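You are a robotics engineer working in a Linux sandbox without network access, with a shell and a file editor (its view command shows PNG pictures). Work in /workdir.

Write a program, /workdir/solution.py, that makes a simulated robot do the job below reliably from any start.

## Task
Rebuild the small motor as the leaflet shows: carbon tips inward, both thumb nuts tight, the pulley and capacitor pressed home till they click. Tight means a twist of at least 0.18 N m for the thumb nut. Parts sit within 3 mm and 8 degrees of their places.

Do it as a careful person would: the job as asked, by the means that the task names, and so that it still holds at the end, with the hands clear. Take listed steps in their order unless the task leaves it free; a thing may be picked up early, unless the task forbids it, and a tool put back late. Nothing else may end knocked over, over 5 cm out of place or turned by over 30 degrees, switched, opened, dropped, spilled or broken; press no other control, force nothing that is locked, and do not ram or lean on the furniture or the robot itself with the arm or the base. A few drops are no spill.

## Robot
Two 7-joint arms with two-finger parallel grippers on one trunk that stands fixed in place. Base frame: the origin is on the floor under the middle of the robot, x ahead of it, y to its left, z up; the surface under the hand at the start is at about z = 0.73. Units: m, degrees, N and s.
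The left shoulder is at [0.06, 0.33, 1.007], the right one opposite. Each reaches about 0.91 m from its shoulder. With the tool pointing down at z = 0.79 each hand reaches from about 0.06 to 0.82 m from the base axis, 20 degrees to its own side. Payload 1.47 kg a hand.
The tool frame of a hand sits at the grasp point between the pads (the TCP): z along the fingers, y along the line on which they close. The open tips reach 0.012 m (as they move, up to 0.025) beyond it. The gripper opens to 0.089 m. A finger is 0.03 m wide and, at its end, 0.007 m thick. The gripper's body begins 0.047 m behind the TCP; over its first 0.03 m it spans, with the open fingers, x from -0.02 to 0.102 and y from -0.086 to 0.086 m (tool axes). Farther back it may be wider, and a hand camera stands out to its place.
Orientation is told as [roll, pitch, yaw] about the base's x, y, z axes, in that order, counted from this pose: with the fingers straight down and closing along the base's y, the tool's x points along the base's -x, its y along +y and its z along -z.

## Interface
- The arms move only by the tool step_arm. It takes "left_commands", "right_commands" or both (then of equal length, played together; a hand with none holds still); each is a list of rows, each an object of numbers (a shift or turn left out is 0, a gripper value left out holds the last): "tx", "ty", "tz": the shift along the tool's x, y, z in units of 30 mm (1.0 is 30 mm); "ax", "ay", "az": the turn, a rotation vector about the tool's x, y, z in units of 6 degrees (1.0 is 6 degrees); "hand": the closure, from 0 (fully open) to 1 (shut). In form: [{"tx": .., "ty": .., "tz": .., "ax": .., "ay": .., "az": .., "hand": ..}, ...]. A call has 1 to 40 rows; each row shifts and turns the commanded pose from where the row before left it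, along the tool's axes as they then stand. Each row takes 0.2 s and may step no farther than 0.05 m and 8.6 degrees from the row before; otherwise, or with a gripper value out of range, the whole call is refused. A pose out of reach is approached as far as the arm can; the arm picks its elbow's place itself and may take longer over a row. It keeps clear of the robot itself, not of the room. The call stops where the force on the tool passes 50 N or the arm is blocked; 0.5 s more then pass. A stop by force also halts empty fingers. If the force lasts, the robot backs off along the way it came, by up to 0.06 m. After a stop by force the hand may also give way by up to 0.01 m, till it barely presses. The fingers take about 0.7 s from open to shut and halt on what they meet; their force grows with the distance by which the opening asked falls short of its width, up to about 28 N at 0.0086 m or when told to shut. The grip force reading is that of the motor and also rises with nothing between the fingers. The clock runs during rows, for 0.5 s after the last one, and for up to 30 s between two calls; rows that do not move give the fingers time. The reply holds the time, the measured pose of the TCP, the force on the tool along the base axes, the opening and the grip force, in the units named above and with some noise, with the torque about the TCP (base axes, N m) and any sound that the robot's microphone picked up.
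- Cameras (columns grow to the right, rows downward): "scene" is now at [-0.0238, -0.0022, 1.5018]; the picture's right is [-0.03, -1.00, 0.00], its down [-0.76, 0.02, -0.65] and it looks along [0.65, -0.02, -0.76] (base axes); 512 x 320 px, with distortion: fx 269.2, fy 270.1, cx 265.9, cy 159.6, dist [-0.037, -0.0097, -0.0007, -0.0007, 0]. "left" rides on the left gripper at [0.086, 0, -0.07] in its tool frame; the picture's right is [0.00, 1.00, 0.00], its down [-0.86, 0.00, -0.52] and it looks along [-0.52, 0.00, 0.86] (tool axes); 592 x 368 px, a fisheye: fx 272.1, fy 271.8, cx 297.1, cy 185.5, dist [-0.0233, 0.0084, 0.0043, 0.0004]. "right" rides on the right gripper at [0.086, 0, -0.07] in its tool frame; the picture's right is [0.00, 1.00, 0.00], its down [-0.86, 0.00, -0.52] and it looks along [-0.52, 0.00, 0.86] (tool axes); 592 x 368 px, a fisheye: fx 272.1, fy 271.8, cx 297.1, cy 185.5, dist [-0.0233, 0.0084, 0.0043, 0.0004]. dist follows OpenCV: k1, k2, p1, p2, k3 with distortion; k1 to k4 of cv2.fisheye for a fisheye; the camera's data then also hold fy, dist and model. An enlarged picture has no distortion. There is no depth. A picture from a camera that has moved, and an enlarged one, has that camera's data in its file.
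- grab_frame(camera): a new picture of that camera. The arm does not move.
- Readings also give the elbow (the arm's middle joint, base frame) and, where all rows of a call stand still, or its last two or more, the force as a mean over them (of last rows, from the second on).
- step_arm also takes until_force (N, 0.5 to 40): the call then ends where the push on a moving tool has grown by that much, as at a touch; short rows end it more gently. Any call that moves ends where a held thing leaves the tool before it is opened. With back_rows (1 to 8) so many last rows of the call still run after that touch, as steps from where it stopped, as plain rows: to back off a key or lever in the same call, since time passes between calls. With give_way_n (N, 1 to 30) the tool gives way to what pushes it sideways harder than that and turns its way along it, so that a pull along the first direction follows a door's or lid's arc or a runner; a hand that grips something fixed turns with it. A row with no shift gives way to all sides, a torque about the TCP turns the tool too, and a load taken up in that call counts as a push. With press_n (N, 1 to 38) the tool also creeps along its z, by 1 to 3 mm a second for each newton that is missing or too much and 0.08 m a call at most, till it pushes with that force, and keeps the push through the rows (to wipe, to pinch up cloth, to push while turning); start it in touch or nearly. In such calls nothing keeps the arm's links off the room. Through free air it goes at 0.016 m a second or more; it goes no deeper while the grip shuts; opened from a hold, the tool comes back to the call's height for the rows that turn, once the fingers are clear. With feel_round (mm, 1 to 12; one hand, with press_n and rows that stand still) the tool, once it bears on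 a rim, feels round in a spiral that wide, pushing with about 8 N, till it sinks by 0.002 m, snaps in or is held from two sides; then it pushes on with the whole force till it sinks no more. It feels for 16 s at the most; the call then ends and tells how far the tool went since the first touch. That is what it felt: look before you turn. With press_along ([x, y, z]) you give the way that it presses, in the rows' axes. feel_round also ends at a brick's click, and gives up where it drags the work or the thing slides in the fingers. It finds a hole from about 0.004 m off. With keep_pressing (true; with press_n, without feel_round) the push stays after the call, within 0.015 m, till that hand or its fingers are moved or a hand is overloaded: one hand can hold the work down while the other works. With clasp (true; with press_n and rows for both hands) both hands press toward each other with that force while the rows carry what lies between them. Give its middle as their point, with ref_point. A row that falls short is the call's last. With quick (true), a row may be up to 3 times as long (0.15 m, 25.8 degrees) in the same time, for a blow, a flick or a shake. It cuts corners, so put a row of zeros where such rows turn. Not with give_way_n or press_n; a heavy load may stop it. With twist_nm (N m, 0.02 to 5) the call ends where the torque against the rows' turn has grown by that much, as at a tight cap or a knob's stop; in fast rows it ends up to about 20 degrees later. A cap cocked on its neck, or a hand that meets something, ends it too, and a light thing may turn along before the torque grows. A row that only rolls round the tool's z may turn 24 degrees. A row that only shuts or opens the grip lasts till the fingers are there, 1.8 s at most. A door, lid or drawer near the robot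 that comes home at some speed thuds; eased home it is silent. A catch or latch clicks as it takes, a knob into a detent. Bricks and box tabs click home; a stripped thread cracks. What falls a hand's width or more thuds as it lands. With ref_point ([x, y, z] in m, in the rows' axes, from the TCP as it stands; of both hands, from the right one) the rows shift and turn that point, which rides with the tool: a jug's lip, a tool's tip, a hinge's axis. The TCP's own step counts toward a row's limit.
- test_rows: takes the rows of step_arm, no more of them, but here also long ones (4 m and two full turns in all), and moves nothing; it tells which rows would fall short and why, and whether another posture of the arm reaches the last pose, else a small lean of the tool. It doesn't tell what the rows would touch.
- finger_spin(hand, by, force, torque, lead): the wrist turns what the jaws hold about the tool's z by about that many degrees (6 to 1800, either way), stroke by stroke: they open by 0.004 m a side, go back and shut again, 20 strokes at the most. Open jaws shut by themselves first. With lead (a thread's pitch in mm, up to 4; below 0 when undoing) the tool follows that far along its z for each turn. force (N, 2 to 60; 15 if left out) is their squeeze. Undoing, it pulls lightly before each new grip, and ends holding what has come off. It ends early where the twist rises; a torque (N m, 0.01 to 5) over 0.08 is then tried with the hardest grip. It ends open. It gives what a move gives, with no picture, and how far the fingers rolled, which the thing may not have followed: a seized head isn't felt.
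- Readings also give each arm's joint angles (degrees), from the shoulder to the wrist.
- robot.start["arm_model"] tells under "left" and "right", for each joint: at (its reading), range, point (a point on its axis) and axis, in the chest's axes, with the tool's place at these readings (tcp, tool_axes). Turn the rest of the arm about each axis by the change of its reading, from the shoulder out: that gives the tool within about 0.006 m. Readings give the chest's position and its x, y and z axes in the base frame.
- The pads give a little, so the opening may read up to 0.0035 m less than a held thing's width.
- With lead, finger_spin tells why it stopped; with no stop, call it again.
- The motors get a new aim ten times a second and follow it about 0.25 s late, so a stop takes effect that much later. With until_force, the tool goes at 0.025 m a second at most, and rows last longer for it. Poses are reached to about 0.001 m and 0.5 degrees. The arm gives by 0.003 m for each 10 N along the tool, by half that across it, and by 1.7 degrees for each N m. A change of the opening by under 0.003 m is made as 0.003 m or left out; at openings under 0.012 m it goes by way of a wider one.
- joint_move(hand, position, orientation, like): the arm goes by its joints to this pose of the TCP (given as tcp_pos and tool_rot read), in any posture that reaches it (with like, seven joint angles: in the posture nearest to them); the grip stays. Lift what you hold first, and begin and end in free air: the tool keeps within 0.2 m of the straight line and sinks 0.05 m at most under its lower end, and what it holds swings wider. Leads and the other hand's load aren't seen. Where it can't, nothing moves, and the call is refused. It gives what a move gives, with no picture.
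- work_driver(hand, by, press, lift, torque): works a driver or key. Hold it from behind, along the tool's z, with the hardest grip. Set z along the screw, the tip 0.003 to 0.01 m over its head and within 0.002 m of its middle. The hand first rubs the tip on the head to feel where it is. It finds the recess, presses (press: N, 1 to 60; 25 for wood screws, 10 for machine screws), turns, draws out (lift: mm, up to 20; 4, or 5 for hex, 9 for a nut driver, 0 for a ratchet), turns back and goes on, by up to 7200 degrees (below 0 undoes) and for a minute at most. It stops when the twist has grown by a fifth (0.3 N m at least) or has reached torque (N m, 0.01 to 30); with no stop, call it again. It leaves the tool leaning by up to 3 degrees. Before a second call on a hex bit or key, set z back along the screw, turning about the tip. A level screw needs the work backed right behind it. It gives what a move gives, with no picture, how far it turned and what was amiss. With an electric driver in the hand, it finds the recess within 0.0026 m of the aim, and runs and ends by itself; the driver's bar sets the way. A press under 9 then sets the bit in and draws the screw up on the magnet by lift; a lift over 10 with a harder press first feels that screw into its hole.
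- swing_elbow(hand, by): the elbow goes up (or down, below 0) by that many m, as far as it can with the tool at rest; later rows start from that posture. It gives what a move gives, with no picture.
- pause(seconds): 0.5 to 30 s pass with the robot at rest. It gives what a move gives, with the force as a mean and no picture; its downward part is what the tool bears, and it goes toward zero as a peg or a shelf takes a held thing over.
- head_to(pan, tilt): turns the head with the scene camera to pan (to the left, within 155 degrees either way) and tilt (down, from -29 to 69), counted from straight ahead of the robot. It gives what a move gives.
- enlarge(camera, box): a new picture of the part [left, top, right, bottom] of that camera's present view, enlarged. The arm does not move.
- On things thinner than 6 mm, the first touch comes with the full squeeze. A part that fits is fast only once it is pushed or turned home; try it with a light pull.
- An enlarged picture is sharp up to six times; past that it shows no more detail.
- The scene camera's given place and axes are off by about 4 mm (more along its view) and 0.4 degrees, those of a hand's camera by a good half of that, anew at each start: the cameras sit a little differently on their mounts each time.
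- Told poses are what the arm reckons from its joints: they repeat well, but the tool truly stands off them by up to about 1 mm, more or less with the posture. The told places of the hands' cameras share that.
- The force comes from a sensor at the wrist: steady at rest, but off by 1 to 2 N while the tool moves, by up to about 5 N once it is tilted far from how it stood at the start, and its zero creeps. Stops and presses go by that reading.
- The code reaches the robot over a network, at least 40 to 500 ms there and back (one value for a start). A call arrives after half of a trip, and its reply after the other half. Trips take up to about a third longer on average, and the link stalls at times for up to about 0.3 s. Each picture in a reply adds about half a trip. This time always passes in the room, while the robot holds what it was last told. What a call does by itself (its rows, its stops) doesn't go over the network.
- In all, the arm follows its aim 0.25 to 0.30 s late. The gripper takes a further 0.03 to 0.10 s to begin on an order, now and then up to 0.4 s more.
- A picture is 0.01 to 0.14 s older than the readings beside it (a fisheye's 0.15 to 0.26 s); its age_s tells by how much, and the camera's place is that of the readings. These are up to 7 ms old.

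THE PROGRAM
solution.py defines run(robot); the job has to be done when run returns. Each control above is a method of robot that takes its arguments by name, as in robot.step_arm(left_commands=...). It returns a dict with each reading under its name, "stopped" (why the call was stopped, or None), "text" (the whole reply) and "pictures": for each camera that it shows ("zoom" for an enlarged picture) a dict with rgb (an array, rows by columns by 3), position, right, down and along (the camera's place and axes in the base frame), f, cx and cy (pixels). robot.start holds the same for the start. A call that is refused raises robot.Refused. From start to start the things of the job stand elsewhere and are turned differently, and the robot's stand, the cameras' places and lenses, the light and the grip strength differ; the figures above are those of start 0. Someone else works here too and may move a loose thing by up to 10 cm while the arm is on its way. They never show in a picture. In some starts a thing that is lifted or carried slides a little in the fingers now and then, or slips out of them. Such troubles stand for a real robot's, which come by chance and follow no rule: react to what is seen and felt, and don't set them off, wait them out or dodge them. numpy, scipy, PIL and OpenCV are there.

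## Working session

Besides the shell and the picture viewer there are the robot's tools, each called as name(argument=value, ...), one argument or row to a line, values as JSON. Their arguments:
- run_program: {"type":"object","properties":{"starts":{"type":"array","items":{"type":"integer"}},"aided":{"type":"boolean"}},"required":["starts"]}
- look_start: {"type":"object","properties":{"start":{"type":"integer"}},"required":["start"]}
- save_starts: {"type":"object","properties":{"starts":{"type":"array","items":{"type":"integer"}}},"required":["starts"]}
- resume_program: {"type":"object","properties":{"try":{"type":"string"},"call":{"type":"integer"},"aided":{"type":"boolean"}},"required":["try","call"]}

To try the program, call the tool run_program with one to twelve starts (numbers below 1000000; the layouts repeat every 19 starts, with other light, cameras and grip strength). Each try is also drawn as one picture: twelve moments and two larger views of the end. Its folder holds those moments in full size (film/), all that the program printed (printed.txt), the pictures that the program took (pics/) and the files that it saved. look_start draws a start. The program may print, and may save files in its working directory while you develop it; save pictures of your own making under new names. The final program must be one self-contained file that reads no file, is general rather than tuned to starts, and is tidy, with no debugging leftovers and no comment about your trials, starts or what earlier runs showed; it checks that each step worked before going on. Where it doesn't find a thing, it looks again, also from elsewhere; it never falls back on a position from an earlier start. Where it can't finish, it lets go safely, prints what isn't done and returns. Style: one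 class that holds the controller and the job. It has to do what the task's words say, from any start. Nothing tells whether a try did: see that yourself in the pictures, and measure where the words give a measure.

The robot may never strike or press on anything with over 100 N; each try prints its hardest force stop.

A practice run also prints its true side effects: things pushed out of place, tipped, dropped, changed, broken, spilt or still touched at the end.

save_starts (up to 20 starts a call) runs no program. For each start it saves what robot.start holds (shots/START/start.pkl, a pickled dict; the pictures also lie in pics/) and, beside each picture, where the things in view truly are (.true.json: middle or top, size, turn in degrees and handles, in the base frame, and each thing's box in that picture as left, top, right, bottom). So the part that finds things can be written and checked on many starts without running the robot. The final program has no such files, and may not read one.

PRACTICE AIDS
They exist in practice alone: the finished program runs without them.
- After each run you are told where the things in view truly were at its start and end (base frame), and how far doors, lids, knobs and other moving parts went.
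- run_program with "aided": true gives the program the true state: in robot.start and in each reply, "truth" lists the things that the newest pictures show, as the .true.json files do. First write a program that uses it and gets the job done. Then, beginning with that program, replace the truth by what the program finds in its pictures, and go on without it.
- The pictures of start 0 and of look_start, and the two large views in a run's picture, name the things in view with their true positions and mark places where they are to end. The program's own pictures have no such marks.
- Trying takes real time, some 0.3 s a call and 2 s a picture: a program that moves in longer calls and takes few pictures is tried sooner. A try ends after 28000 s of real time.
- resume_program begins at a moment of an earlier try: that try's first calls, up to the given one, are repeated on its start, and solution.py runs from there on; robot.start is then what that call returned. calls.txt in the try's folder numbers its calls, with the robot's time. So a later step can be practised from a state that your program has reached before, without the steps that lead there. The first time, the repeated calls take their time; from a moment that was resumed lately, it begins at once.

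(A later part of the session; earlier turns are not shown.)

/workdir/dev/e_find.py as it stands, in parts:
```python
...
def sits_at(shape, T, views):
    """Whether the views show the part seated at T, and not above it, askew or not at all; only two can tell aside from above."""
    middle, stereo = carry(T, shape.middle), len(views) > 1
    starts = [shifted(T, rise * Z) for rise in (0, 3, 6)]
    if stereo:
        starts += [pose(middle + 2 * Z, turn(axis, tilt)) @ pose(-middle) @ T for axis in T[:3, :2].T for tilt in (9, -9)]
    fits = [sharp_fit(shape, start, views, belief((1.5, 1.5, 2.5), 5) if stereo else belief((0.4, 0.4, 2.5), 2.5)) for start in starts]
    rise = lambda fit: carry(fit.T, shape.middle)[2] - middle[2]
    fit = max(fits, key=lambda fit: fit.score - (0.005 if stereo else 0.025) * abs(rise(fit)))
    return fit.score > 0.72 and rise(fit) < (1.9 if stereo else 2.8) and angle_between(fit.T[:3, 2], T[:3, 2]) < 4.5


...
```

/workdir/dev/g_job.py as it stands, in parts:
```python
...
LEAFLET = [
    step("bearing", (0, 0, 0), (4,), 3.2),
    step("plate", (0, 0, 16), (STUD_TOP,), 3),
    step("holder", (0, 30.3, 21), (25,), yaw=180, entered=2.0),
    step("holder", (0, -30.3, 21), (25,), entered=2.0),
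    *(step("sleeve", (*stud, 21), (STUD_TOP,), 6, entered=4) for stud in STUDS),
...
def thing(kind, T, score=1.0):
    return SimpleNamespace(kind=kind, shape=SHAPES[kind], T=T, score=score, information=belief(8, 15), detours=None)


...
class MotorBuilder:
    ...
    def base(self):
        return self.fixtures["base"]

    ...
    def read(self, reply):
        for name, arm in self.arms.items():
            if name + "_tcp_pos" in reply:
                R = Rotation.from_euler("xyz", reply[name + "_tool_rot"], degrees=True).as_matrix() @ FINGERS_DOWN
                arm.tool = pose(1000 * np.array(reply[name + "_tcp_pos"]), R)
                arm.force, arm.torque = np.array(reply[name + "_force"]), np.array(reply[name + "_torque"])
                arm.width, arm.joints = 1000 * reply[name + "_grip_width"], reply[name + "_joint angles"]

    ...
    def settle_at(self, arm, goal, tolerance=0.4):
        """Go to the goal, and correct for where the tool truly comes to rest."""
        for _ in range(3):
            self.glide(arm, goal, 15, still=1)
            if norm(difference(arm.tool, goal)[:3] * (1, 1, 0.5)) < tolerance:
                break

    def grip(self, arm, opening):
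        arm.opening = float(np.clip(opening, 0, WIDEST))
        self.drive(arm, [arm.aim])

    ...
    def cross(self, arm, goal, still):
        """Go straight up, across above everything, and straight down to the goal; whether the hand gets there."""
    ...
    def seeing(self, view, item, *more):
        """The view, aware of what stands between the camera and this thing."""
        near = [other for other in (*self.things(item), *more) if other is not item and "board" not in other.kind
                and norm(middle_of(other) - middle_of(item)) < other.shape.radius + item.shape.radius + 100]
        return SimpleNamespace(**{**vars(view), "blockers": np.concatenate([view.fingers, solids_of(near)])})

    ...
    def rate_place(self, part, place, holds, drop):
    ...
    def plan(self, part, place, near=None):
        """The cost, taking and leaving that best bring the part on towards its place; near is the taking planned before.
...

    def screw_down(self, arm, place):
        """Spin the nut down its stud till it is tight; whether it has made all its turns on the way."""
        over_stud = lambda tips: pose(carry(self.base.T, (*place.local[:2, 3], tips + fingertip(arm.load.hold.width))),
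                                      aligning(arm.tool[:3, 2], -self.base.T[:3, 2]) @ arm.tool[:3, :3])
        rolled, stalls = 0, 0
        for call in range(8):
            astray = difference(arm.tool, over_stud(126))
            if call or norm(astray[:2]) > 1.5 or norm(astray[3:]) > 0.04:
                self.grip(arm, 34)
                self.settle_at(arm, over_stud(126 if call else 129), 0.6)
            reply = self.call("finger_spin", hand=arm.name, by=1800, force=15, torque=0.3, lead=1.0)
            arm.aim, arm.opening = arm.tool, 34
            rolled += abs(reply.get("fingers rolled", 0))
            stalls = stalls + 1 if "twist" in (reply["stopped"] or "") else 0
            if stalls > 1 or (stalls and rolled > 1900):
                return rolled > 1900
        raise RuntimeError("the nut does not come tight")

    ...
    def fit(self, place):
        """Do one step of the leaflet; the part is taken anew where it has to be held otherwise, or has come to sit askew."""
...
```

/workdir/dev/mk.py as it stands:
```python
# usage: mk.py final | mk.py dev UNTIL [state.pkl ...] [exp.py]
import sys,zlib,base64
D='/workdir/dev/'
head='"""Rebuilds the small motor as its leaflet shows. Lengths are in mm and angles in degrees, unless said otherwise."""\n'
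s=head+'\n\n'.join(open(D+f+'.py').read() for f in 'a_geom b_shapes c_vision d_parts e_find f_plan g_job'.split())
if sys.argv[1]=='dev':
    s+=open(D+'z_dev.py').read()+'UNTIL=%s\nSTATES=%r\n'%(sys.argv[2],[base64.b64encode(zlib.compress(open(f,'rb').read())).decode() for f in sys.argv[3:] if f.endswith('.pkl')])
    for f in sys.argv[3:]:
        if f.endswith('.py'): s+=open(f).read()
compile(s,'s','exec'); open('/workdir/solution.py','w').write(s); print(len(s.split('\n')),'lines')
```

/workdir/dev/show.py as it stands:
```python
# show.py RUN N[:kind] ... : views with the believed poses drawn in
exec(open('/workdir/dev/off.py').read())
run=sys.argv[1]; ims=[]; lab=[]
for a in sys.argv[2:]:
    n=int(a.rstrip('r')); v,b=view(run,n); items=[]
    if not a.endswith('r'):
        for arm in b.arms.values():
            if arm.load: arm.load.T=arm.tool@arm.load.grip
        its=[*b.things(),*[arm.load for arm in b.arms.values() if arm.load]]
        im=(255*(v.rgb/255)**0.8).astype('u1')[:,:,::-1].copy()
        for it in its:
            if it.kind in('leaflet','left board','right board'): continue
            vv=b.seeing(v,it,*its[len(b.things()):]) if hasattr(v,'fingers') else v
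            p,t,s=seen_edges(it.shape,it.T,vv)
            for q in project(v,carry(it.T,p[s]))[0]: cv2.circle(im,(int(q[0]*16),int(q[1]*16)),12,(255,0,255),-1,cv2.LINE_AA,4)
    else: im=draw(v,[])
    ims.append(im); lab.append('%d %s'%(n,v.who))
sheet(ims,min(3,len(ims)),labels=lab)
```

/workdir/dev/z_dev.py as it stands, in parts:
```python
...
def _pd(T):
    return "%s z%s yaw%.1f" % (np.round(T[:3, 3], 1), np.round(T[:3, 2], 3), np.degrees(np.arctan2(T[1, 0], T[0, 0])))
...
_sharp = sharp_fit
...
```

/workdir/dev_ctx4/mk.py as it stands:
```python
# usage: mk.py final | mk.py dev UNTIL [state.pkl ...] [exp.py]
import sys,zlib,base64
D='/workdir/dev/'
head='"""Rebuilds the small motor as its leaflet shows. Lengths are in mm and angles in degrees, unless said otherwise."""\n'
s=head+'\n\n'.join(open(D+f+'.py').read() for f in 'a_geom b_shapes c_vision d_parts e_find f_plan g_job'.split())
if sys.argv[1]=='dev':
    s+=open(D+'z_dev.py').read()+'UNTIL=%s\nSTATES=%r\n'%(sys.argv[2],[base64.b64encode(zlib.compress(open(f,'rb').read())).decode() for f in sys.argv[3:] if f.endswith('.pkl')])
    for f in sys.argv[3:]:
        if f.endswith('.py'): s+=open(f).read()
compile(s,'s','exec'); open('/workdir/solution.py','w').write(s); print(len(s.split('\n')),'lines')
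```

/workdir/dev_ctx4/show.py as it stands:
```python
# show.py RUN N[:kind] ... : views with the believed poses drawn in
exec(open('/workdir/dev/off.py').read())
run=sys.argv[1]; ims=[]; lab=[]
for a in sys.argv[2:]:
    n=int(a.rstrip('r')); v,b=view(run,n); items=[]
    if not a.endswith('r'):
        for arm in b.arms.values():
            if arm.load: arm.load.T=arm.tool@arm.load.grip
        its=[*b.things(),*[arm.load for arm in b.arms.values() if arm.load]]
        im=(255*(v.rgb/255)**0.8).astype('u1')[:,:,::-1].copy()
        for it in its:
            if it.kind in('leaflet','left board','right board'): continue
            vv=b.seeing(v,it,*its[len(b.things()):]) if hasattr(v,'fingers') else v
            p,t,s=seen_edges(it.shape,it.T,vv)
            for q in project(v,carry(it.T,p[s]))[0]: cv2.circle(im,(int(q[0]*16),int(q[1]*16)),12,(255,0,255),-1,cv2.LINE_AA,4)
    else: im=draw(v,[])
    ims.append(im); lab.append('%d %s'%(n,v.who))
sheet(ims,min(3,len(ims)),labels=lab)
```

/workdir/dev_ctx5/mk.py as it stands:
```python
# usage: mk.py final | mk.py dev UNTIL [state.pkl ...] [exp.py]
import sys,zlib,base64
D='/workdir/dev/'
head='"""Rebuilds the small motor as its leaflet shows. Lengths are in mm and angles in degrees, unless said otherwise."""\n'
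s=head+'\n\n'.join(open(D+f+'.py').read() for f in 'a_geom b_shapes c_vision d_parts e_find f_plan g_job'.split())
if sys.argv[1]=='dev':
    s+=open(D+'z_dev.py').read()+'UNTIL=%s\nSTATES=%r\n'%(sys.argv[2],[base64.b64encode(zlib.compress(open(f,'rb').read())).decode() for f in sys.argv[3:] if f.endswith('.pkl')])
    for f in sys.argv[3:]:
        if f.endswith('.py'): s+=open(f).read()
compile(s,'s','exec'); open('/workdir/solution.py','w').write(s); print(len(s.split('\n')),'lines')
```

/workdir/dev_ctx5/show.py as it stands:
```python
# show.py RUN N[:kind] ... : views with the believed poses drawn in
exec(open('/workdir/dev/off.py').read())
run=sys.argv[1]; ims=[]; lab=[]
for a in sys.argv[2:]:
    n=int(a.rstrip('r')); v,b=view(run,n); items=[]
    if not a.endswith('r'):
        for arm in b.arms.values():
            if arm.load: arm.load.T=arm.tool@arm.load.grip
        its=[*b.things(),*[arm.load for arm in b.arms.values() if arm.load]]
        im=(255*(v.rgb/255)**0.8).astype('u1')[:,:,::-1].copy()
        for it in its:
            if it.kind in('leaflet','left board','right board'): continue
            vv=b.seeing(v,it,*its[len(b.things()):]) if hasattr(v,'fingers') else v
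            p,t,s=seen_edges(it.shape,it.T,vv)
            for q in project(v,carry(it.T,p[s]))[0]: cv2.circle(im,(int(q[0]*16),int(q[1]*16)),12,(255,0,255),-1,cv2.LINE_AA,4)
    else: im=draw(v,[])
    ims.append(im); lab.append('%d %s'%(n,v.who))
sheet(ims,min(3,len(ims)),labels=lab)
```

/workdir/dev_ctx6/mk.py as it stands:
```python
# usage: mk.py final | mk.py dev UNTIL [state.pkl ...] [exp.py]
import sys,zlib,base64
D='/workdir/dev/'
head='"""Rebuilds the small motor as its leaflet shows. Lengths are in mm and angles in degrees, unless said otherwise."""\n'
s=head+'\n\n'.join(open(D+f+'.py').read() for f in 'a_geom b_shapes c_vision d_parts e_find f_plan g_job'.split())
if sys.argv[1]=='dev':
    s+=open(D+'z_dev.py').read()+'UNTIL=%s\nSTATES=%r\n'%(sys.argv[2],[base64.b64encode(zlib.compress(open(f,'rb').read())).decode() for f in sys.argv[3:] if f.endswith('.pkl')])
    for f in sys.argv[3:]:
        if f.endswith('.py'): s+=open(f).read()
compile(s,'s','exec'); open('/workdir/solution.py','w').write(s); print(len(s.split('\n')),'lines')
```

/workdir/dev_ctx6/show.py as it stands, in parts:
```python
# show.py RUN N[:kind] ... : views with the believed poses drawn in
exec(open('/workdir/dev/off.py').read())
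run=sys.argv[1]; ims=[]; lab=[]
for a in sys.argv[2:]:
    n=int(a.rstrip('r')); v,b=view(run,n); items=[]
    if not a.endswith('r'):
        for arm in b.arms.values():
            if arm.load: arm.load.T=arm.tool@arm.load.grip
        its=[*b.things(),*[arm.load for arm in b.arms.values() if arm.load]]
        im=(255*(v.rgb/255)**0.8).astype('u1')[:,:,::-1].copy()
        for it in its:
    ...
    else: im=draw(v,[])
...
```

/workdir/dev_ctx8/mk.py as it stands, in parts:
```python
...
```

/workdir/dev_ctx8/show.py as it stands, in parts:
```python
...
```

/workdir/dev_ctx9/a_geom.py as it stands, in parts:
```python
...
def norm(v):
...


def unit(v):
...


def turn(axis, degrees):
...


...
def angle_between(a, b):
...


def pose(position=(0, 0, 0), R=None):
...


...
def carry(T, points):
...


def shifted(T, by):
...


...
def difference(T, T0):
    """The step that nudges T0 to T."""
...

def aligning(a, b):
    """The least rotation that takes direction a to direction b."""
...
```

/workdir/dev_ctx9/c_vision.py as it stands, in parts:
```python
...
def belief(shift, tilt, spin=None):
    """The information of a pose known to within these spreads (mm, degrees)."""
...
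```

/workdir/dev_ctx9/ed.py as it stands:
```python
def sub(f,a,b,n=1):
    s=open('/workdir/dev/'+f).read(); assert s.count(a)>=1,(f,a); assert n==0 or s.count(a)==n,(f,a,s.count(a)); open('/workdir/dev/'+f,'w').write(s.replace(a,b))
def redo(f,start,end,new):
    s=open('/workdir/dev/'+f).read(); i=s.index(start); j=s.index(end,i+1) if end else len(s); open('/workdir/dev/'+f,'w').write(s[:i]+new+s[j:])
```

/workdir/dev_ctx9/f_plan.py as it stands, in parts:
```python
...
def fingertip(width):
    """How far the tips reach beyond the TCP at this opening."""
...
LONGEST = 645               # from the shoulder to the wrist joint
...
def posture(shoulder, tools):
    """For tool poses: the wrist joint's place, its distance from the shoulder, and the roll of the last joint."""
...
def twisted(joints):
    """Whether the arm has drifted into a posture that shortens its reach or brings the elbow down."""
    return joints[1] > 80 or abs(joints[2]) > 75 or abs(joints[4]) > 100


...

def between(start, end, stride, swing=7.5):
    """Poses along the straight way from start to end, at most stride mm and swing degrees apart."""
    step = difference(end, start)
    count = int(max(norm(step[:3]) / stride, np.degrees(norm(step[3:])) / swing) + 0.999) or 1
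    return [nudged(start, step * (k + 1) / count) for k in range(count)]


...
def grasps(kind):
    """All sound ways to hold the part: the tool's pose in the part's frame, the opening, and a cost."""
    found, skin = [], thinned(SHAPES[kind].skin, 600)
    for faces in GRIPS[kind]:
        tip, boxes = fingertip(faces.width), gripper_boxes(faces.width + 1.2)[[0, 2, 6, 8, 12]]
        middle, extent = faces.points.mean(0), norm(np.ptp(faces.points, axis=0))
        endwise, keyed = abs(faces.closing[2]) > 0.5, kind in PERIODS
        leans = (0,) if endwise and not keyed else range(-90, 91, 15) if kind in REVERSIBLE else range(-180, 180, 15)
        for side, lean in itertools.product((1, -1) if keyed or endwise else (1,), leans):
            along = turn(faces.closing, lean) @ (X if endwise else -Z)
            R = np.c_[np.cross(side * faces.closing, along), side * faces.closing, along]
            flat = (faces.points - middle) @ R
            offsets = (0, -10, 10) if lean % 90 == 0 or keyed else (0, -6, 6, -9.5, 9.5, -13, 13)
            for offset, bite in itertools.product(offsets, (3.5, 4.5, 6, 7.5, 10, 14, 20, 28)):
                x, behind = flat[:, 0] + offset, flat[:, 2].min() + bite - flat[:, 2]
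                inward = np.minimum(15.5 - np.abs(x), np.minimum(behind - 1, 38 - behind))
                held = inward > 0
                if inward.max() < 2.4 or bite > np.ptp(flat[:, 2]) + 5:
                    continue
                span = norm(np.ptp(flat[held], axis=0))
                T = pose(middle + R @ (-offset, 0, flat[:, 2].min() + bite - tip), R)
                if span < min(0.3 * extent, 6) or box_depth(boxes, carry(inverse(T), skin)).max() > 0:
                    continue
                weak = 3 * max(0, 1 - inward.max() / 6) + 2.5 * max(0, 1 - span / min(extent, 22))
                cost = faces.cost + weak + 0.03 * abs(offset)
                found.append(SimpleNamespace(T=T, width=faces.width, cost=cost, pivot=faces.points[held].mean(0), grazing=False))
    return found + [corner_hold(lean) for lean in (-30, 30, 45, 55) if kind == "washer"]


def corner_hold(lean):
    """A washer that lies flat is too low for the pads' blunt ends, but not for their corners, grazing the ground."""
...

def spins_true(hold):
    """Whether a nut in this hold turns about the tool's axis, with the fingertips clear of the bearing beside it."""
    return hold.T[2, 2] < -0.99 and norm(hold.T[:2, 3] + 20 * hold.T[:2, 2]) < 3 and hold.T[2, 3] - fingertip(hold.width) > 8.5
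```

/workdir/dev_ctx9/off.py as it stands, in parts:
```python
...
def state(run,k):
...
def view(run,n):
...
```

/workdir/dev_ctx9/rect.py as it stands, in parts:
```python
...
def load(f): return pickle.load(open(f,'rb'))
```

```bash
cd /workdir && for r in 025_start82 025_start80; do awk '/==== STEP 0/{p=1} /==== STEP 1 /{p=0} p' runs/$r/log.txt | grep -a "step_a\|joint_\|plan\|SETBACK" | cut -c1-190; echo; done; python dev/show.py 025_start82 305 305r 307 307r 325 326
```

```text
[36 102]     plan bearing 9.0 left w 30 [ 8.  0. 31.] yaw-229 lean42 roll2 c2.7 l0.0 | yaw-180 lean45 roll0 c2.6 l2.7 
[36 102]     plan bearing 9.0 left w 30 [ 8.  0. 31.] yaw-229 lean42 roll2 c2.7 l0.0 | yaw-180 lean45 roll0 c2.6 l2.7 
[37 137]   step_a l 20  [605.2  13.  920.5] F [0. 0. 0.] M [-0.02  0.    0.  ] w88.8 
[38 137]     plan bearing 7.5 left w 30 [ 8.  0. 31.] yaw-234 lean45 roll-0 c1.2 l0.0 | yaw-180 lean45 roll0 c2.6 l2.7 
[39 144]   step_a l 13  [ 469.7 -148.4  805.2] F [ 0.  -0.3 -0.1] M [-0.02 -0.01  0.02] w38.9 
[40 144]     plan bearing 7.5 left w 30 [ 8.  0. 31.] yaw-234 lean45 roll0 c1.2 l0.0 | yaw-180 lean45 roll0 c2.6 l2.7 
[41 146]   step_a l 2  [ 469.6 -148.9  805.1] F [ 0.2 -0.2 -0.1] M [-0.03  0.02 -0.01] w38.9 
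[42 148]   step_a l 9 {'until_force': 6} [ 469.3 -149.2  769. ] F [ 0.5 -0.1  0.4] M [ 0.    0.08 -0.03] w38.9 
[43 149]   step_a l 1  [ 469.3 -149.3  769.1] F [ 0.2 -0.4  0. ] M [0.01 0.02 0.01] w29.2 
[44 153]   step_a l 18  [521.5  50.7 907.4] F [-0.1 -0.1  0.1] M [-0.02  0.01  0.02] w29.2 [117  32 -81 141   1   0  47]
[45 157]   step_a l 14  [ 484.9  200.6 1003.8] F [ 0.3  0.1 -0.7] M [0.   0.02 0.  ] w29.2 [ 147    9 -133  118    7   69   -6]
[45 157] !!!! SETBACK joint_move was refused: it found no way there; nothing moved
[46 157] !!!! SETBACK joint_move was refused: it found no way there; nothing moved
[48 161]   step_a l 16  [521.7  49.8 908.5] F [-0.1 -0.4  0.1] M [0.01 0.01 0.04] w29.2 [117  31 -82 141  -4   0  51]
[49 166]   step_a l 17  [ 330.7  580.8 1010.6] F [ 0.   0.  -0.2] M [ 0.   -0.01  0.  ] w29.2 [ 103   24 -151  130   12   72  -11]
[49 166] !!!! SETBACK joint_move was refused: it found no way there; nothing moved
[50 166] !!!! SETBACK joint_move was refused: it found no way there; nothing moved
[52 171]   step_a l 19  [521.8  50.8 907.5] F [-0.1 -0.4 -0.5] M [ 0.02 -0.05  0.04] w29.2 [120  46 -78 135  64   9  -3]
[55 173]   step_a l 2  [548.5  50.4 907.9] F [-0.2 -0.3 -0.4] M [ 0.01 -0.04  0.04] w29.2 
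[56 179]   step_a l 25 {'until_force': 8} [548.   50.2 784. ] F [ 0.  -0.1 -0.5] M [-0.01 -0.03  0.02] w29.2 
[57 180]   step_a l 2  [548.1  50.4 784.2] F [-0.1 -0.1 -0.6] M [-0.02 -0.06  0.01] w29.2 
[58 181]   step_a l 2  [548.1  50.4 784.1] F [-0.1 -0.1 -0.7] M [-0.02 -0.06  0.02] w29.2 
[59 182]   step_a l 2  [548.1  49.1 783. ] F [-0.1 -0.2 -0.4] M [-0.01 -0.03  0.03] w29.2 
[60 184]   step_a l 5 {'until_force': 6} [547.5  50.  776.7] F [-0.3  0.3  2.4] M [0.   0.   0.03] w29.2 
[61 185]   step_a l 1  [547.5  49.5 776.5] F [ 0.1 -1.7  2.8] M [ 0.   -0.02  0.03] w34.0 
[62 187]   step_a l 9  [547.5  49.9 930.3] F [-0.1 -0.2  0.2] M [-0.01 -0.01  0.02] w34.0 [117  48 -81 130  62  14  -3]
[64 191]   step_a l 13  [376.7 -66.1 931.5] F [-0.1 -0.3 -0.3] M [ 0.   -0.04  0.02] w34.0 [153  25 -99 138  54  23 -34]
[65 195]   step_a l 10  [ 486.2  199.  1002.3] F [ 0.  -0.2 -0.3] M [0.03 0.   0.  ] w34.0 [ 122   18 -112  117   18   71  -14]
[66 199]   joint_ l 0 {'position': [0.4857766862093941, 0.19993371271971097, 1.0024758911167106], 'orientation': [0.0, 0.0, 163.00937233063297], 'like': [16.99062766936704, -5.69408498886986
[67 200]   joint_ l 0 {'position': [0.37635124487712335, -0.06570240574610679, 0.9862541482527392], 'orientation': [0.0, 31.000000000000007, 132.79722092117447], 'like': [52.76161369451268, 
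[68 202]   step_a l 4  [376.1 -65.6 930.8] F [-0.1  0.   0.1] M [-0.02 -0.02  0.  ] w34.0 

[41 113]     plan bearing 6.9 right w 30 [ 8.  0. 31.] yaw-120 lean43 roll1 c0.7 l0.0 | yaw-180 lean45 roll0 c2.6 l2.7 
[41 113]     plan bearing 7.4 left w 30 [ 8.  0. 31.] yaw-224 lean48 roll1 c1.1 l0.0 | yaw-180 lean45 roll0 c2.7 l2.7 
[41 113]     plan bearing 6.9 right w 30 [ 8.  0. 31.] yaw-120 lean43 roll1 c0.7 l0.0 | yaw-180 lean45 roll0 c2.6 l2.7 
[42 150]   step_a r 21  [583.8   7.8 920.6] F [-0.2 -0.2  0.2] M [0.02 0.01 0.05] w88.9 
[43 150]     plan bearing 7.0 right w 30 [ 8.  0. 31.] yaw-120 lean45 roll0 c0.7 l0.0 | yaw-180 lean45 roll0 c2.6 l2.7 
[44 157]   step_a r 13  [415.4 136.3 804.9] F [-0.3  0.   0.4] M [-0.03  0.02  0.05] w39.1 
[45 157]     plan bearing 7.0 right w 30 [ 8.  0. 31.] yaw-120 lean45 roll-0 c0.7 l0.0 | yaw-180 lean45 roll0 c2.6 l2.7 
[46 159]   step_a r 2  [415.5 135.3 805.2] F [-0.4  0.2  0.6] M [-0.07  0.01  0.03] w39.1 
[47 162]   step_a r 9 {'until_force': 6} [415.8 135.1 770.7] F [-0.6 -0.2  0.2] M [ 0.   -0.02  0.04] w39.1 
[48 163]   step_a r 1  [415.6 135.3 771. ] F [-0.8  0.2  1.1] M [-0.02 -0.01  0.02] w29.6 
[49 168]   step_a r 19  [520.8 -51.3 909.4] F [-0.7 -0.1 -1.1] M [ 0.08 -0.15  0.07] w29.6 [118  33 -81 141   5   0  44]
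[50 172]   step_a r 14  [ 483.5 -201.3 1004.4] F [ 0.   0.1 -0.5] M [0.   0.01 0.01] w29.6 [ 146   10 -132  118    7   69   -6]
[50 172] !!!! SETBACK joint_move was refused: it found no way there; nothing moved
[51 172] !!!! SETBACK joint_move was refused: it found no way there; nothing moved
[53 176]   step_a r 16  [520.6 -50.8 908.2] F [-0.5 -0.5 -0.7] M [ 0.12 -0.09  0.11] w29.3 [118  32 -82 141   2   0  47]
[54 181]   step_a r 17  [ 330.9 -580.6 1012.1] F [ 0.   0.1 -0.4] M [ 0.   -0.01  0.01] w29.3 [ 106   24 -153  130   11   72  -10]
[54 181] !!!! SETBACK joint_move was refused: it found no way there; nothing moved
[55 181] !!!! SETBACK joint_move was refused: it found no way there; nothing moved
[57 186]   step_a r 19  [520.5 -50.4 909.3] F [-0.6 -0.6 -0.7] M [ 0.13 -0.09  0.11] w29.3 [120  44 -78 136  58   8   2]
[60 189]   step_a r 2  [546.1 -50.8 908.8] F [-0.6 -0.5 -0.7] M [ 0.12 -0.09  0.11] w29.3 
[61 194]   step_a r 25 {'until_force': 8} [545.8 -50.8 785.6] F [-0.6 -0.4 -0.7] M [ 0.11 -0.09  0.09] w29.3 
[62 196]   step_a r 2  [545.7 -50.9 785.7] F [-0.4 -0.5 -0.9] M [ 0.11 -0.1   0.1 ] w29.3 
[63 197]   step_a r 2  [545.7 -51.  785.7] F [-0.5 -0.4 -0.7] M [ 0.11 -0.08  0.09] w29.3 
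[64 198]   step_a r 2  [545.9 -50.  784.4] F [-0.3 -0.9 -0.7] M [ 0.16 -0.06  0.14] w29.3 
[65 200]   step_a r 5 {'until_force': 6} [545.9 -50.4 777.9] F [-0.4 -0.5 -0.6] M [ 0.12 -0.07  0.1 ] w29.3 
[66 202]   step_a r 1  [545.8 -50.4 777.9] F [-0.3 -0.4 -0.6] M [ 0.11 -0.09  0.1 ] w34.6 
[67 204]   step_a r 9  [545.8 -50.4 931.1] F [-0.6 -0.3 -0.5] M [ 0.11 -0.1   0.08] w34.6 [117  44 -80 131  57  11  -1]
[69 210]   step_a r 19  [ 684.4 -219.5  930.4] F [-0.2  0.  -0.2] M [ 0.03 -0.02  0.05] w34.6 
```

View /tmp/m.png

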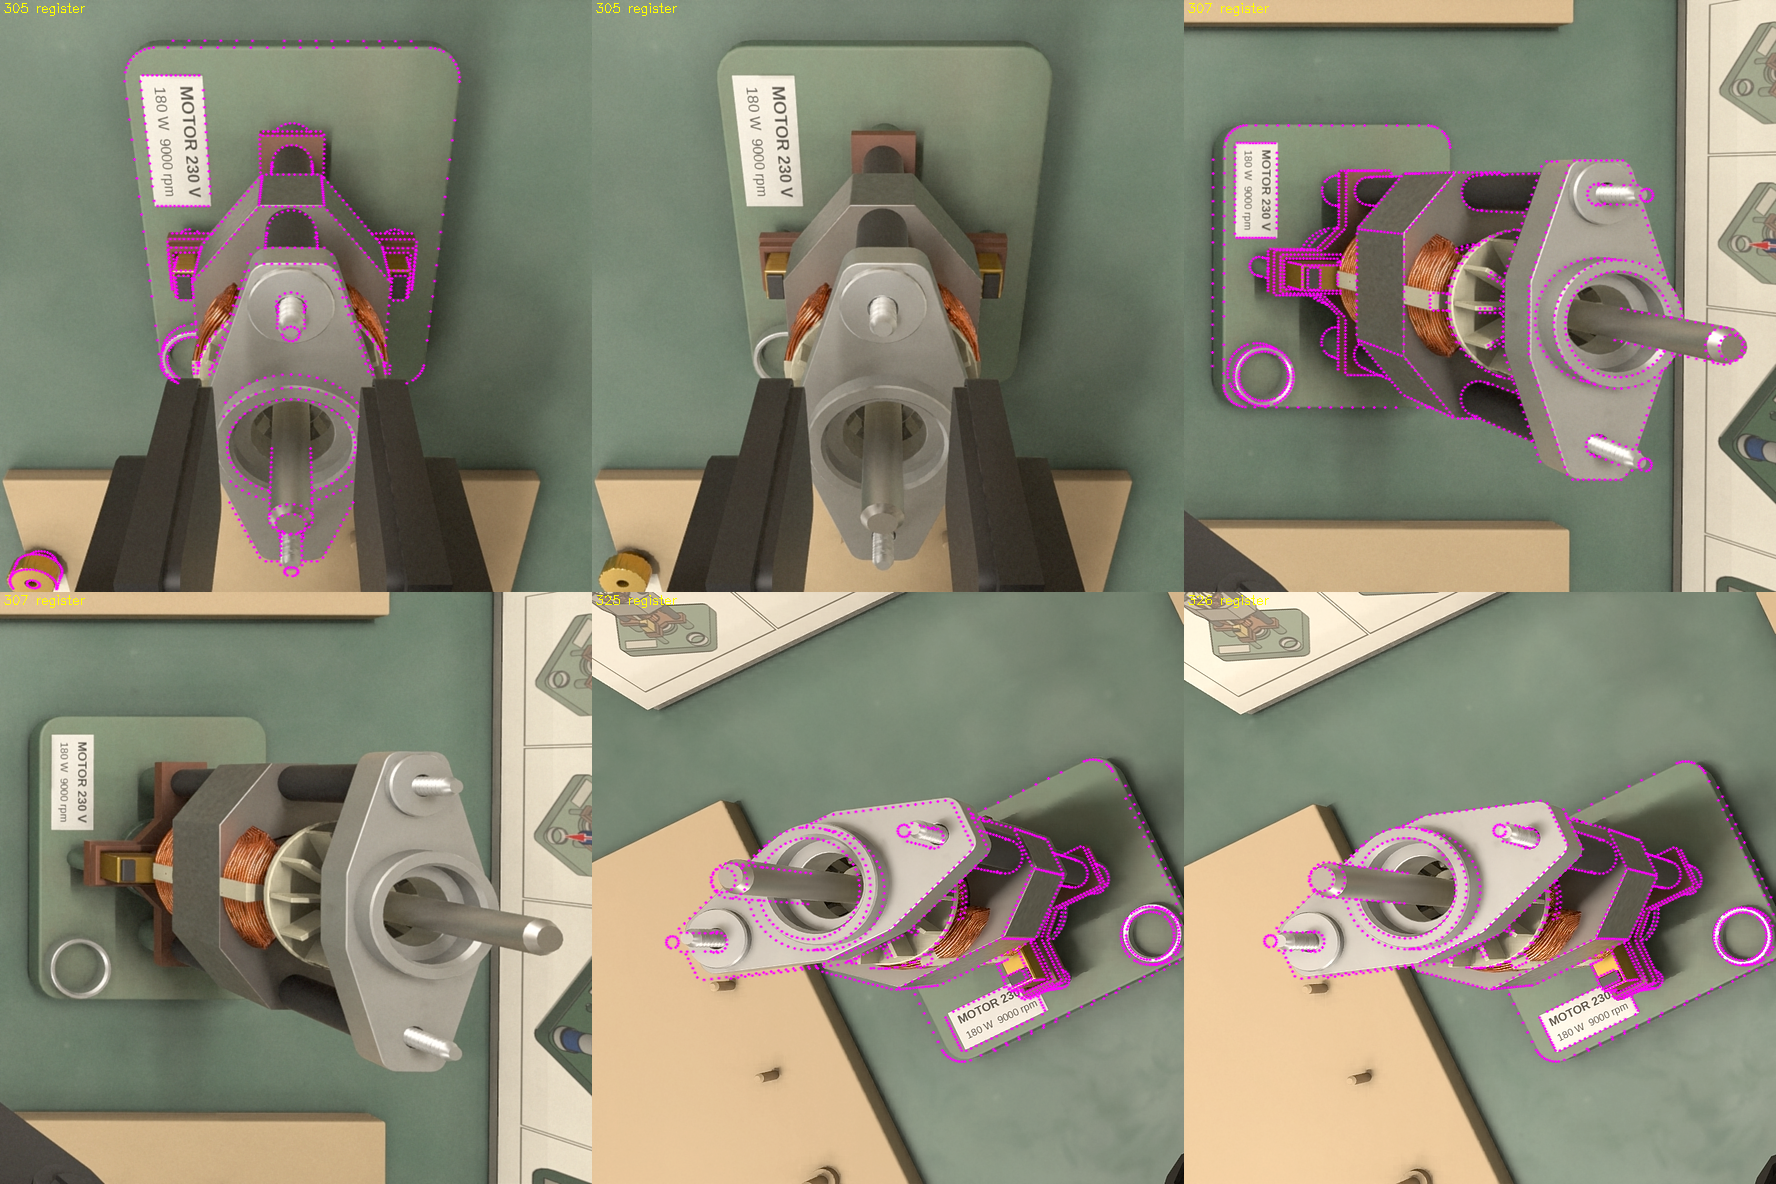

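```bash
cd /workdir && grep -a "fit sits_at washer" runs/025_start82/log.txt | cut -c1-170 | head -12; cat > /tmp/t3.py <<'EOF'
exec(open('/workdir/dev/off.py').read())
import re
for run in sys.argv[1:]:
    log=open('/workdir/runs/%s/log.txt'%run,errors='ignore').read().split('\n'); k=-1
    for l in log:
        m=re.search(r'==== STEP (\d+)',l)
        if m: k=int(m.group(1))
        m=re.match(r'\[(\d+) \d+\]\s+SITS (\w+) 1 ?(ERR\[[^\]]*\])?',l)
        if m and k in (12,13):
            n=int(m.group(1))
            try: v,b=view(run,n)
            except Exception: continue
            out=[]
            for j in (12,13):
                part=thing('washer',b.base.T@LEAFLET[j].local); b.built=[p for p in b.built if p.kind!='washer']
                vv=b.seeing(v,part)
                f=max((_sharp(part.shape,shifted(part.T,r*Z),[vv],belief((0.4,0.4,2.5),2.5)) for r in (0,3,6)),key=lambda f:f.score)
                out.append('%s sup%.2f sc%.2f'%('P' if j<=k else 'absent',f.support,f.score))
            print(run,n,m.group(2),m.group(3),out,flush=True)
EOF
(python /tmp/t3.py 025_start80 025_start81 025_start82 025_start86 024_start84 > /tmp/o1 2>&1 & python /tmp/t3.py 024_start85 024_start76 024_start79 021_start45 021_start56 021_start41 022_start64 > /tmp/o2 2>&1; wait); cat /tmp/o1 /tmp/o2
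```

```text
[305 703]     fit sits_at washer sup0.84 sc1.05 [554.9  90.4 855.6] z[ 0.031 -0.023  0.999] yaw-0.1 d [ 0.2 -0.2 -1.3] [1.3 1.8 0. ]
[305 703]     fit sits_at washer sup0.80 sc1.02 [555.   90.5 855.8] z[ 0.028 -0.03   0.999] yaw-0.1 d [ 0.2 -0.1 -4.1] [1.7 1.6 0. ]
[305 703]     fit sits_at washer sup0.84 sc1.06 [554.7  91.  856.9] z[ 0.074 -0.028  0.997] yaw0.1 d [-0.   0.4 -6. ] [1.6 4.2 0.1]
[307 706]     fit sits_at washer sup0.56 sc0.72 [554.7  90.8 857.2] z[ 0.002 -0.008  1.   ] yaw-0.1 d [-0.   0.1  0.1] [ 0.4  0.1 -0. ]
[307 706]     fit sits_at washer sup0.35 sc0.51 [554.7  90.8 859.2] z[0.001 0.01  1.   ] yaw-0.1 d [-0.   0.1 -0.9] [-0.6  0.   0. ]
[307 706]     fit sits_at washer sup0.10 sc0.14 [554.7  90.8 863.3] z[0.005 0.007 1.   ] yaw-0.1 d [-0.   0.1  0.2] [-0.4  0.3 -0. ]
[325 748]     fit sits_at washer sup0.80 sc0.94 [555.2  89.4 855.7] z[-0.01  -0.014  1.   ] yaw-90.1 d [-0.2  0.1 -1. ] [ 0.8 -0.6 -0. ]
[325 748]     fit sits_at washer sup0.48 sc0.65 [555.1  89.4 857.8] z[0.047 0.03  0.998] yaw-90.1 d [-0.3  0.1 -1.9] [-1.7  2.6  0. ]
[325 748]     fit sits_at washer sup0.08 sc0.10 [555.1  89.4 862.6] z[0.003 0.007 1.   ] yaw-90.1 d [-0.3  0.2 -0.1] [-0.4  0.1  0. ]
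[326 748]     fit sits_at washer sup0.81 sc0.94 [555.3  89.5 855.6] z[-0.01  -0.015  1.   ] yaw-90.1 d [-0.2  0.2 -0.9] [ 0.9 -0.6 -0. ]
[326 748]     fit sits_at washer sup0.53 sc0.72 [555.1  89.4 857.4] z[ 0.018 -0.01   1.   ] yaw-90.1 d [-0.4  0.1 -2.1] [ 0.6  1.  -0. ]
[326 748]     fit sits_at washer sup0.10 sc0.11 [555.2  89.5 862.6] z[ 0.01  -0.002  1.   ] yaw-90.1 d [-0.3  0.2  0.1] [ 0.1  0.5 -0. ]
025_start80 342 False ERR[-1.  -0.7  0. ] ['P sup0.84 sc1.03', 'absent sup0.18 sc0.47']
025_start80 344 True ERR[-0.2 -0.9  0.2] ['P sup0.86 sc0.98', 'absent sup0.21 sc0.42']
025_start80 363 True ERR[-1.1 -0.6 -0.5] ['P sup1.00 sc1.20', 'P sup0.76 sc0.99']
025_start81 284 True ERR[-0.2 -1.   0.1] ['P sup1.00 sc1.21', 'absent sup0.21 sc0.48']
025_start81 304 True ERR[ 0.1  0.6 -0.4] ['P sup0.94 sc1.07', 'P sup0.81 sc1.00']
025_start82 305 False ERR[-0.2  0.6 -0.1] ['P sup0.84 sc1.05', 'absent sup0.16 sc0.49']
025_start82 307 False ERR[-0.3  0.7  0.1] ['P sup0.59 sc0.75', 'absent sup0.15 sc0.30']
025_start82 325 True ERR[ 0.4 -0.8 -0.3] ['P sup0.65 sc0.82', 'absent sup0.15 sc0.34']
025_start82 326 True ERR[ 0.5 -0.7 -0.5] ['P sup0.81 sc0.94', 'absent sup0.12 sc0.39']
025_start82 345 True ERR[-0.3  0.5 -0.9] ['P sup0.00 sc0.00', 'P sup0.86 sc1.06']
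025_start86 333 True ERR[ 0.5  0.5 -1.3] ['P sup0.80 sc1.00', 'absent sup0.10 sc0.39']
025_start86 351 True ERR[ 0.1  0.8 -1.6] ['P sup0.81 sc0.95', 'P sup0.90 sc1.06']
024_start84 309 True ERR[-1.2 -0.4  0.2] ['P sup0.85 sc1.02', 'absent sup0.15 sc0.32']
024_start84 327 True ERR[-0.4  1.3 -1.1] ['P sup0.76 sc0.94', 'P sup0.84 sc1.07']
024_start85 336 True ERR[-0.3 -0.5 -0.6] ['P sup0.84 sc0.98', 'absent sup0.09 sc0.26']
024_start85 469 False ERR[ 0.2  0.1 -0.9] ['P sup0.91 sc1.02', 'P sup1.00 sc1.19']
024_start85 471 True ERR[ 0.2 -0.  -0.5] ['P sup0.58 sc0.77', 'P sup0.70 sc0.82']
024_start76 352 True ERR[ 0.1 -1.3 -0.1] ['P sup0.83 sc1.06', 'absent sup0.18 sc0.46']
024_start76 395 True ERR[ 0.3 -1.3 -0.4] ['P sup0.92 sc1.03', 'P sup0.00 sc0.00']
024_start79 412 True ERR[0.2 0.4 0.2] ['P sup0.96 sc1.08', 'absent sup0.07 sc0.29']
024_start79 439 False ERR[ -1.  -79.9   0.3] ['P sup0.77 sc0.85', 'P sup0.15 sc0.25']
024_start79 442 False ERR[  0.5 -78.9   0.5] ['P sup0.76 sc0.86', 'P sup0.24 sc0.31']
024_start79 454 False ERR[ -0.9 -80.    0.3] ['P sup0.70 sc0.82', 'P sup0.05 sc0.15']
024_start79 457 False ERR[  0.3 -79.8   0.5] ['P sup0.54 sc0.71', 'P sup0.18 sc0.33']
024_start79 467 False ERR[ -1.1 -79.5   0.2] ['P sup0.62 sc0.90', 'P sup0.21 sc0.37']
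024_start79 479 False ERR[ -0.  -79.5   0.3] ['P sup0.53 sc0.74', 'P sup0.23 sc0.35']
024_start79 490 False ERR[ -0.3 -79.3   0.3] ['P sup0.73 sc0.89', 'P sup0.20 sc0.34']
024_start79 501 False ERR[ -0.8 -80.    0.3] ['P sup0.66 sc0.78', 'P sup0.12 sc0.23']
024_start79 504 False ERR[  0.9 -78.9   0.5] ['P sup0.71 sc0.81', 'P sup0.24 sc0.34']
024_start79 516 False ERR[ -1.2 -79.3   0.2] ['P sup0.32 sc0.66', 'P sup0.27 sc0.40']
```

```bash
cd /workdir && cat > /tmp/e1.py <<'EOF'
exec(open('/workdir/dev/ed.py').read())
sub('e_find.py','''    return fit.score > 0.72 and rise(fit) < (1.9 if stereo else 2.8) and angle_between(fit.T[:3, 2], T[:3, 2]) < 4.5
''','''    level = angle_between(fit.T[:3, 2], T[:3, 2]) < max(4.5, 75 / shape.radius)
    return level and fit.score > (0.62 if shape.mark == "steel" else 0.72) and rise(fit) < (1.9 if stereo else 2.8)
''')
sub('f_plan.py','abs(joints[2]) > 75','abs(joints[2]) > 90')
sub('f_plan.py','''def between(start''','''def leaning_out(shoulder, tool, pivot):
    """The tool pose, with its fingers turned outward about the pivot as little as brings it within reach."""
    axis = unit(np.cross(pivot - shoulder, Z))
    tools = [pose(pivot, turn(axis, lean)) @ pose(-pivot) @ tool for lean in np.arange(0, 8, 0.5)]
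    return next((T for T in tools if posture(shoulder, T)[1] < LONGEST - 2), tools[-1])


def between(start''')
sub('f_plan.py','''    return found + [corner_hold(lean) for lean in (-30, 30, 45, 55) if kind == "washer"]
''','''    if kind == "nut":
        found += [reaching_hold(hold, lean) for hold in filter(spins_true, found) for lean in (-6, -3, 3, 6)]
    return found + [corner_hold(lean) for lean in (-30, 30, 45, 55) if kind == "washer"]


def spins_true(hold):
    """Whether a nut in this hold turns about the tool's axis, with the fingertips clear of the bearing beside it."""
    return hold.T[2, 2] < -0.99 and norm(hold.T[:2, 3] + 20 * hold.T[:2, 2]) < 3 and hold.T[2, 3] - fingertip(hold.width) > 8.5


def reaching_hold(hold, lean):
    """The hold with a slight lean, for a stud that is too far off for an upright hand."""
    T = pose(hold.pivot, turn(Y, lean)) @ pose(-hold.pivot) @ hold.T
    return SimpleNamespace(**{**vars(hold), "T": T, "cost": hold.cost + 2 + abs(lean)})
''')
s=open('/workdir/dev/f_plan.py').read(); i=s.rindex('\n\ndef spins_true'); open('/workdir/dev/f_plan.py','w').write(s[:i])
redo('g_job.py','    def screw_down(','            reply = self.call("finger_spin"','''    def over_stud(self, arm, place, tips):
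        """The tool's pose on the stud's axis, rolled as it is now, with the fingertips this far above the base."""
        upright = pose(carry(self.base.T, (*place.local[:2, 3], tips + fingertip(arm.load.hold.width))),
                       aligning(arm.tool[:3, 2], -self.base.T[:3, 2]) @ arm.tool[:3, :3])
        return leaning_out(arm.shoulder, upright, carry(self.base.T, (*place.local[:2, 3], tips + 3)))

    def screw_down(self, arm, place):
        """Spin the nut down its stud till it is tight; whether it has made all its turns on the way."""
        rolled, stalls = 0, 0
        for call in range(8):
            astray = difference(arm.tool, self.over_stud(arm, place, 129))
            if call or norm(astray[:2]) > 1.8 or norm(astray[3:]) > 0.07:
                self.grip(arm, 34)
                self.settle_at(arm, self.over_stud(arm, place, 126 if call else 129), 0.6)
''')
EOF
python /tmp/e1.py && tail -5 dev/f_plan.py && cat > /tmp/t2.py <<'EOF'
exec(open('/workdir/dev/off.py').read())
for k in range(19):
    b=state('025_start82',k); place=LEAFLET[k]; B0=b.base.T.copy(); out=[]
    b.loose=[]; b.fixtures={'base':b.base,'leaflet':b.fixtures['leaflet']}; L0=b.fixtures['leaflet'].T.copy()
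    part=thing(place.kind,np.eye(4)); holds=grasps(place.kind)
    for x,y in ((555,-50),(555,50),(555,150),(705,-50),(705,50),(705,150)):
        d=np.array([x,y,B0[2,3]])-B0[:3,3]; b.base.T=shifted(B0,d); b.fixtures['leaflet'].T=shifted(L0,d)
        for p in b.built: p.T=b.base.T@p.local
        leaves=b.rate_place(part,place,holds,place.drop); l=min(leaves,key=lambda l:l.cost+l.hold.cost)
        out.append('%s%4.1f/%3.0f'%(l.hand[0],l.cost+l.hold.cost,np.degrees(np.arcsin(l.tool[2,0]))))
    print(k,place.kind.ljust(10),*out,flush=True)
b=state('025_start81',16); place=LEAFLET[16]
part=[p for p in b.loose if p.kind=='nut'][0]
c,t,l=b.plan(part,place); c,t,l=b.plan(part,place,t)
arm=b.arms['left']; arm.load=part; part.hold=l.hold
leaves=b.rate_place(part,place,grasps('nut'),0); l=min(leaves,key=lambda l:l.cost+l.hold.cost); arm.tool=l.tool
for tips in (129,126):
    T=b.over_stud(arm,place,tips); print(_pd(T),angle_between(T[:3,2],-Z),posture(arm.shoulder,T)[1:],difference(l.tool,T))
EOF
python /tmp/t2.py; python - <<'EOF'
import glob,re
for f in sorted(glob.glob('/workdir/runs/0[12]*_start*/log.txt')):
    s=open(f,errors='ignore').read(); m=re.search(r'MOUNT right.*base \[([^\]]*)\]',s)
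    if m: print(int(re.search(r'start(\d+)',f).group(1))%19,[round(float(x)) for x in m.group(1).split()[:2]],end='; ')
EOF
```

```text
    holding, onward = np.array([leave.hold.cost for leave in leaves]), np.array([leave.cost for leave in leaves])
    for _ in range(3):
        totals = costs + (costs + holding + onward).min(1)[:, None] + REGRASP
        onward = np.minimum(onward, totals.min(0))
    return [SimpleNamespace(**{**vars(stops[k][i]), "cost": totals[k, i]}) for i, k in enumerate(totals.argmin(0))]
0 bearing    r 6.3/ 45 l 6.3/ 45 l 6.6/ 45 r 6.3/ 45 l 6.3/ 45 l 6.3/ 45
1 plate      r 1.0/ 30 l 1.0/ 30 l 1.1/ 15 r 1.0/ 30 l 1.0/ 30 l 1.0/ 30
2 holder     r 1.0/ -0 l 1.0/ -0 l 0.3/-15 r 3.4/ 60 l 3.4/ 60 l 3.4/ 60
3 holder     r 0.1/ 15 l 0.1/ 15 l 0.1/ 15 r 0.1/ 15 l 0.1/ 15 l 0.1/ 15
4 sleeve     r 1.0/ 30 r 1.0/ 30 r 1.0/ 30 r 1.0/ 30 r 1.0/ 30 l 1.0/ 30
5 sleeve     l 1.0/ 30 l 1.0/ 30 l 1.0/ 30 l 1.0/ 30 l 1.0/ 30 l 1.0/ 30
6 stator     l 0.1/  0 r 0.1/ -0 r 0.2/ 15 r 0.9/ 45 l 0.9/ 45 l 0.7/ 15
7 rotor      r 0.0/ -0 l 0.0/ -0 l 0.0/ -0 l 0.3/ 30 r 0.3/ 30 l 0.1/ 15
8 sleeve     l 0.6/  0 l 0.6/  0 l 0.6/  0 l 1.0/ 30 l 1.0/ 15 l 1.0/ 15
9 sleeve     r 0.6/ -0 r 0.6/ -0 l 0.7/ -0 r 1.0/ 15 r 1.0/ 30 l 1.0/ 15
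10 fan        l 0.1/  0 r 0.1/ -0 l 0.1/  0 r 0.6/ 15 l 0.6/ 15 l 0.6/ 15
11 bracket    l 0.1/  0 r 0.1/ -0 r 0.2/ 15 r 1.1/ 30 l 1.1/ 30 l 0.6/ 15
12 washer     l 2.5/  0 l 2.5/  0 l 2.6/  0 r 3.8/ 15 l 3.3/ 15 l 3.0/ -0
13 washer     r 2.5/ -0 r 2.5/ -0 l 2.5/  0 r 3.3/ 15 l 3.8/ 15 l 3.2/ 15
14 bearing    l 2.5/ -0 l 2.5/ -0 l 2.5/ -0 r 4.0/ 15 l 4.0/ 15 l 3.4/ -0
15 nut        l 1.8/ -0 l 1.8/ -0 l 1.8/ -0 r11.9/  6 l 3.6/ -0 l 2.6/ -0
16 nut        r 1.8/ -0 l 1.8/  0 l 1.8/  0 r 3.6/ -0 l11.9/  6 l 3.3/  0
17 capacitor  r 0.7/ 30 r 0.4/ 30 r 0.4/ 30 r 0.4/ 30 r 0.4/ 30 r 0.4/ 30
18 pulley     l 0.3/ -0 r 0.3/ -0 l 0.3/ -0 l 0.3/ 30 r 0.3/ 30 l 0.4/ 30
    spots [567.  46. 730.] [727. 331. 739.] [ 622. -439.  730.]
    plan nut 17.5 right w 25.6 [ 5.  0. 30.] yaw-158 lean12 roll-1 c0.0 l0.0 | yaw-150 lean15 roll0 c17.0 l0.0 STAGE
[703.8   9.1 897.3] z[ 0.054 -0.027 -0.998] yaw-60.0 3.4672151720435824 (np.float64(642.3273538521893), np.float64(-33.50044470547394)) [ 0.08319229  1.33659532 -4.57518668 -0.06341014  0.00227531 -0.00176452]
[703.8   9.1 894.3] z[ 0.054 -0.027 -0.998] yaw-60.0 3.4672152057922574 (np.float64(641.7142049669068), np.float64(-33.50053396396261)) [ 0.08423176  1.33482471 -1.57518738 -0.06341023  0.00227536 -0.00176453]
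0 [604, 0]; 0 [604, 0]; 1 [654, -51]; 2 [555, 150]; 3 [655, -52]; 7 [654, 100]; 9 [655, -52]; 11 [554, -1]; 18 [705, 149]; 1 [654, -50]; 18 [704, 149]; 2 [555, 151]; 9 [655, -50]; 2 [555, 149]; 3 [656, -50]; 7 [655, 99]; 18 [705, 151]; 0 [606, 1]; 2 [555, 150]; 4 [555, -49]; 7 [654, 99]; 0 [605, -1]; 3 [655, -50]; 8 [553, 0]; 9 [655, -50]; 4 [554, -51]; 5 [705, 50]; 6 [555, 50]; 10 [555, 150]; 
```

```bash
cd /workdir && python dev/mk.py dev 19 runs/025_start81/state16.pkl && grep -a "^362\b\|^ *362" runs/025_start81/calls.txt | cut -c1-120
```

```text
2261 lines
362 980.4 s step_arm
```

resume_program(
  try="025_start81",
  call=362,
  aided=true,
)

```text
start 81: the program ran to its end; ended at 1360 s after 86 calls; force stops 0; side effects: none; picture: runs/026_start81/film.png
truly, at the start (base frame, m): ball bearing middle [0.578, 0.243, 0.745], turned 132.0 degrees; ball bearing middle [0.638, -0.134, 0.743], turned -175.0 degrees; brush plate middle [0.628, 0.393, 0.751], turned -94.0 degrees; brush holder middle [0.546, 0.386, 0.747], turned 142.0 degrees; brush holder middle [0.659, 0.204, 0.747], turned 25.0 degrees; spacer sleeve middle [0.566, 0.313, 0.754], turned -178.0 degrees; spacer sleeve middle [0.707, 0.211, 0.754], turned -135.0 degrees; spacer sleeve middle [0.562, -0.288, 0.754], turned 156.0 degrees; spacer sleeve middle [0.601, -0.091, 0.754], turned 126.0 degrees; small stator middle [0.781, 0.446, 0.762], turned 77.0 degrees; wound rotor middle [0.836, -0.204, 0.8], turned -120.0 degrees; cooling fan middle [0.765, -0.288, 0.748], turned -94.0 degrees; bearing bracket middle [0.688, -0.248, 0.753], turned -94.0 degrees; washer middle [0.635, -0.18, 0.748], turned -94.0 degrees; washer middle [0.632, -0.23, 0.748], turned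 -94.0 degrees; thumb nut middle [0.698, -0.108, 0.747], turned 35.0 degrees
truly, at the end (base frame, m): ball bearing middle [0.705, 0.05, 0.748], turned 76.0 degrees; ball bearing middle [0.705, 0.05, 0.861], turned -150.0 degrees; brush plate middle [0.706, 0.05, 0.764], turned -90.0 degrees; brush holder middle [0.732, 0.049, 0.773], turned -90.0 degrees; brush holder middle [0.679, 0.05, 0.773], turned 90.0 degrees; spacer sleeve middle [0.705, 0.09, 0.834], turned -172.0 degrees; spacer sleeve middle [0.705, 0.01, 0.834], turned -139.0 degrees; spacer sleeve middle [0.705, 0.01, 0.78], turned -130.0 degrees; spacer sleeve middle [0.706, 0.09, 0.78], turned 114.0 degrees; small stator middle [0.705, 0.05, 0.807], turned -90.0 degrees; wound rotor middle [0.705, 0.05, 0.815], turned -106.0 degrees; cooling fan middle [0.704, 0.05, 0.839], turned -46.0 degrees; bearing bracket middle [0.705, 0.05, 0.855], turned -90.0 degrees; washer middle [0.705, 0.09, 0.858], turned -73.0 degrees; washer middle [0.705, 0.01, 0.858], turned -142.0 degrees; thumb nut middle [0.705, 0.01, 0.867], turned -35.0 degrees
built 19 t 1360.0 calls 448 cpu 46
```

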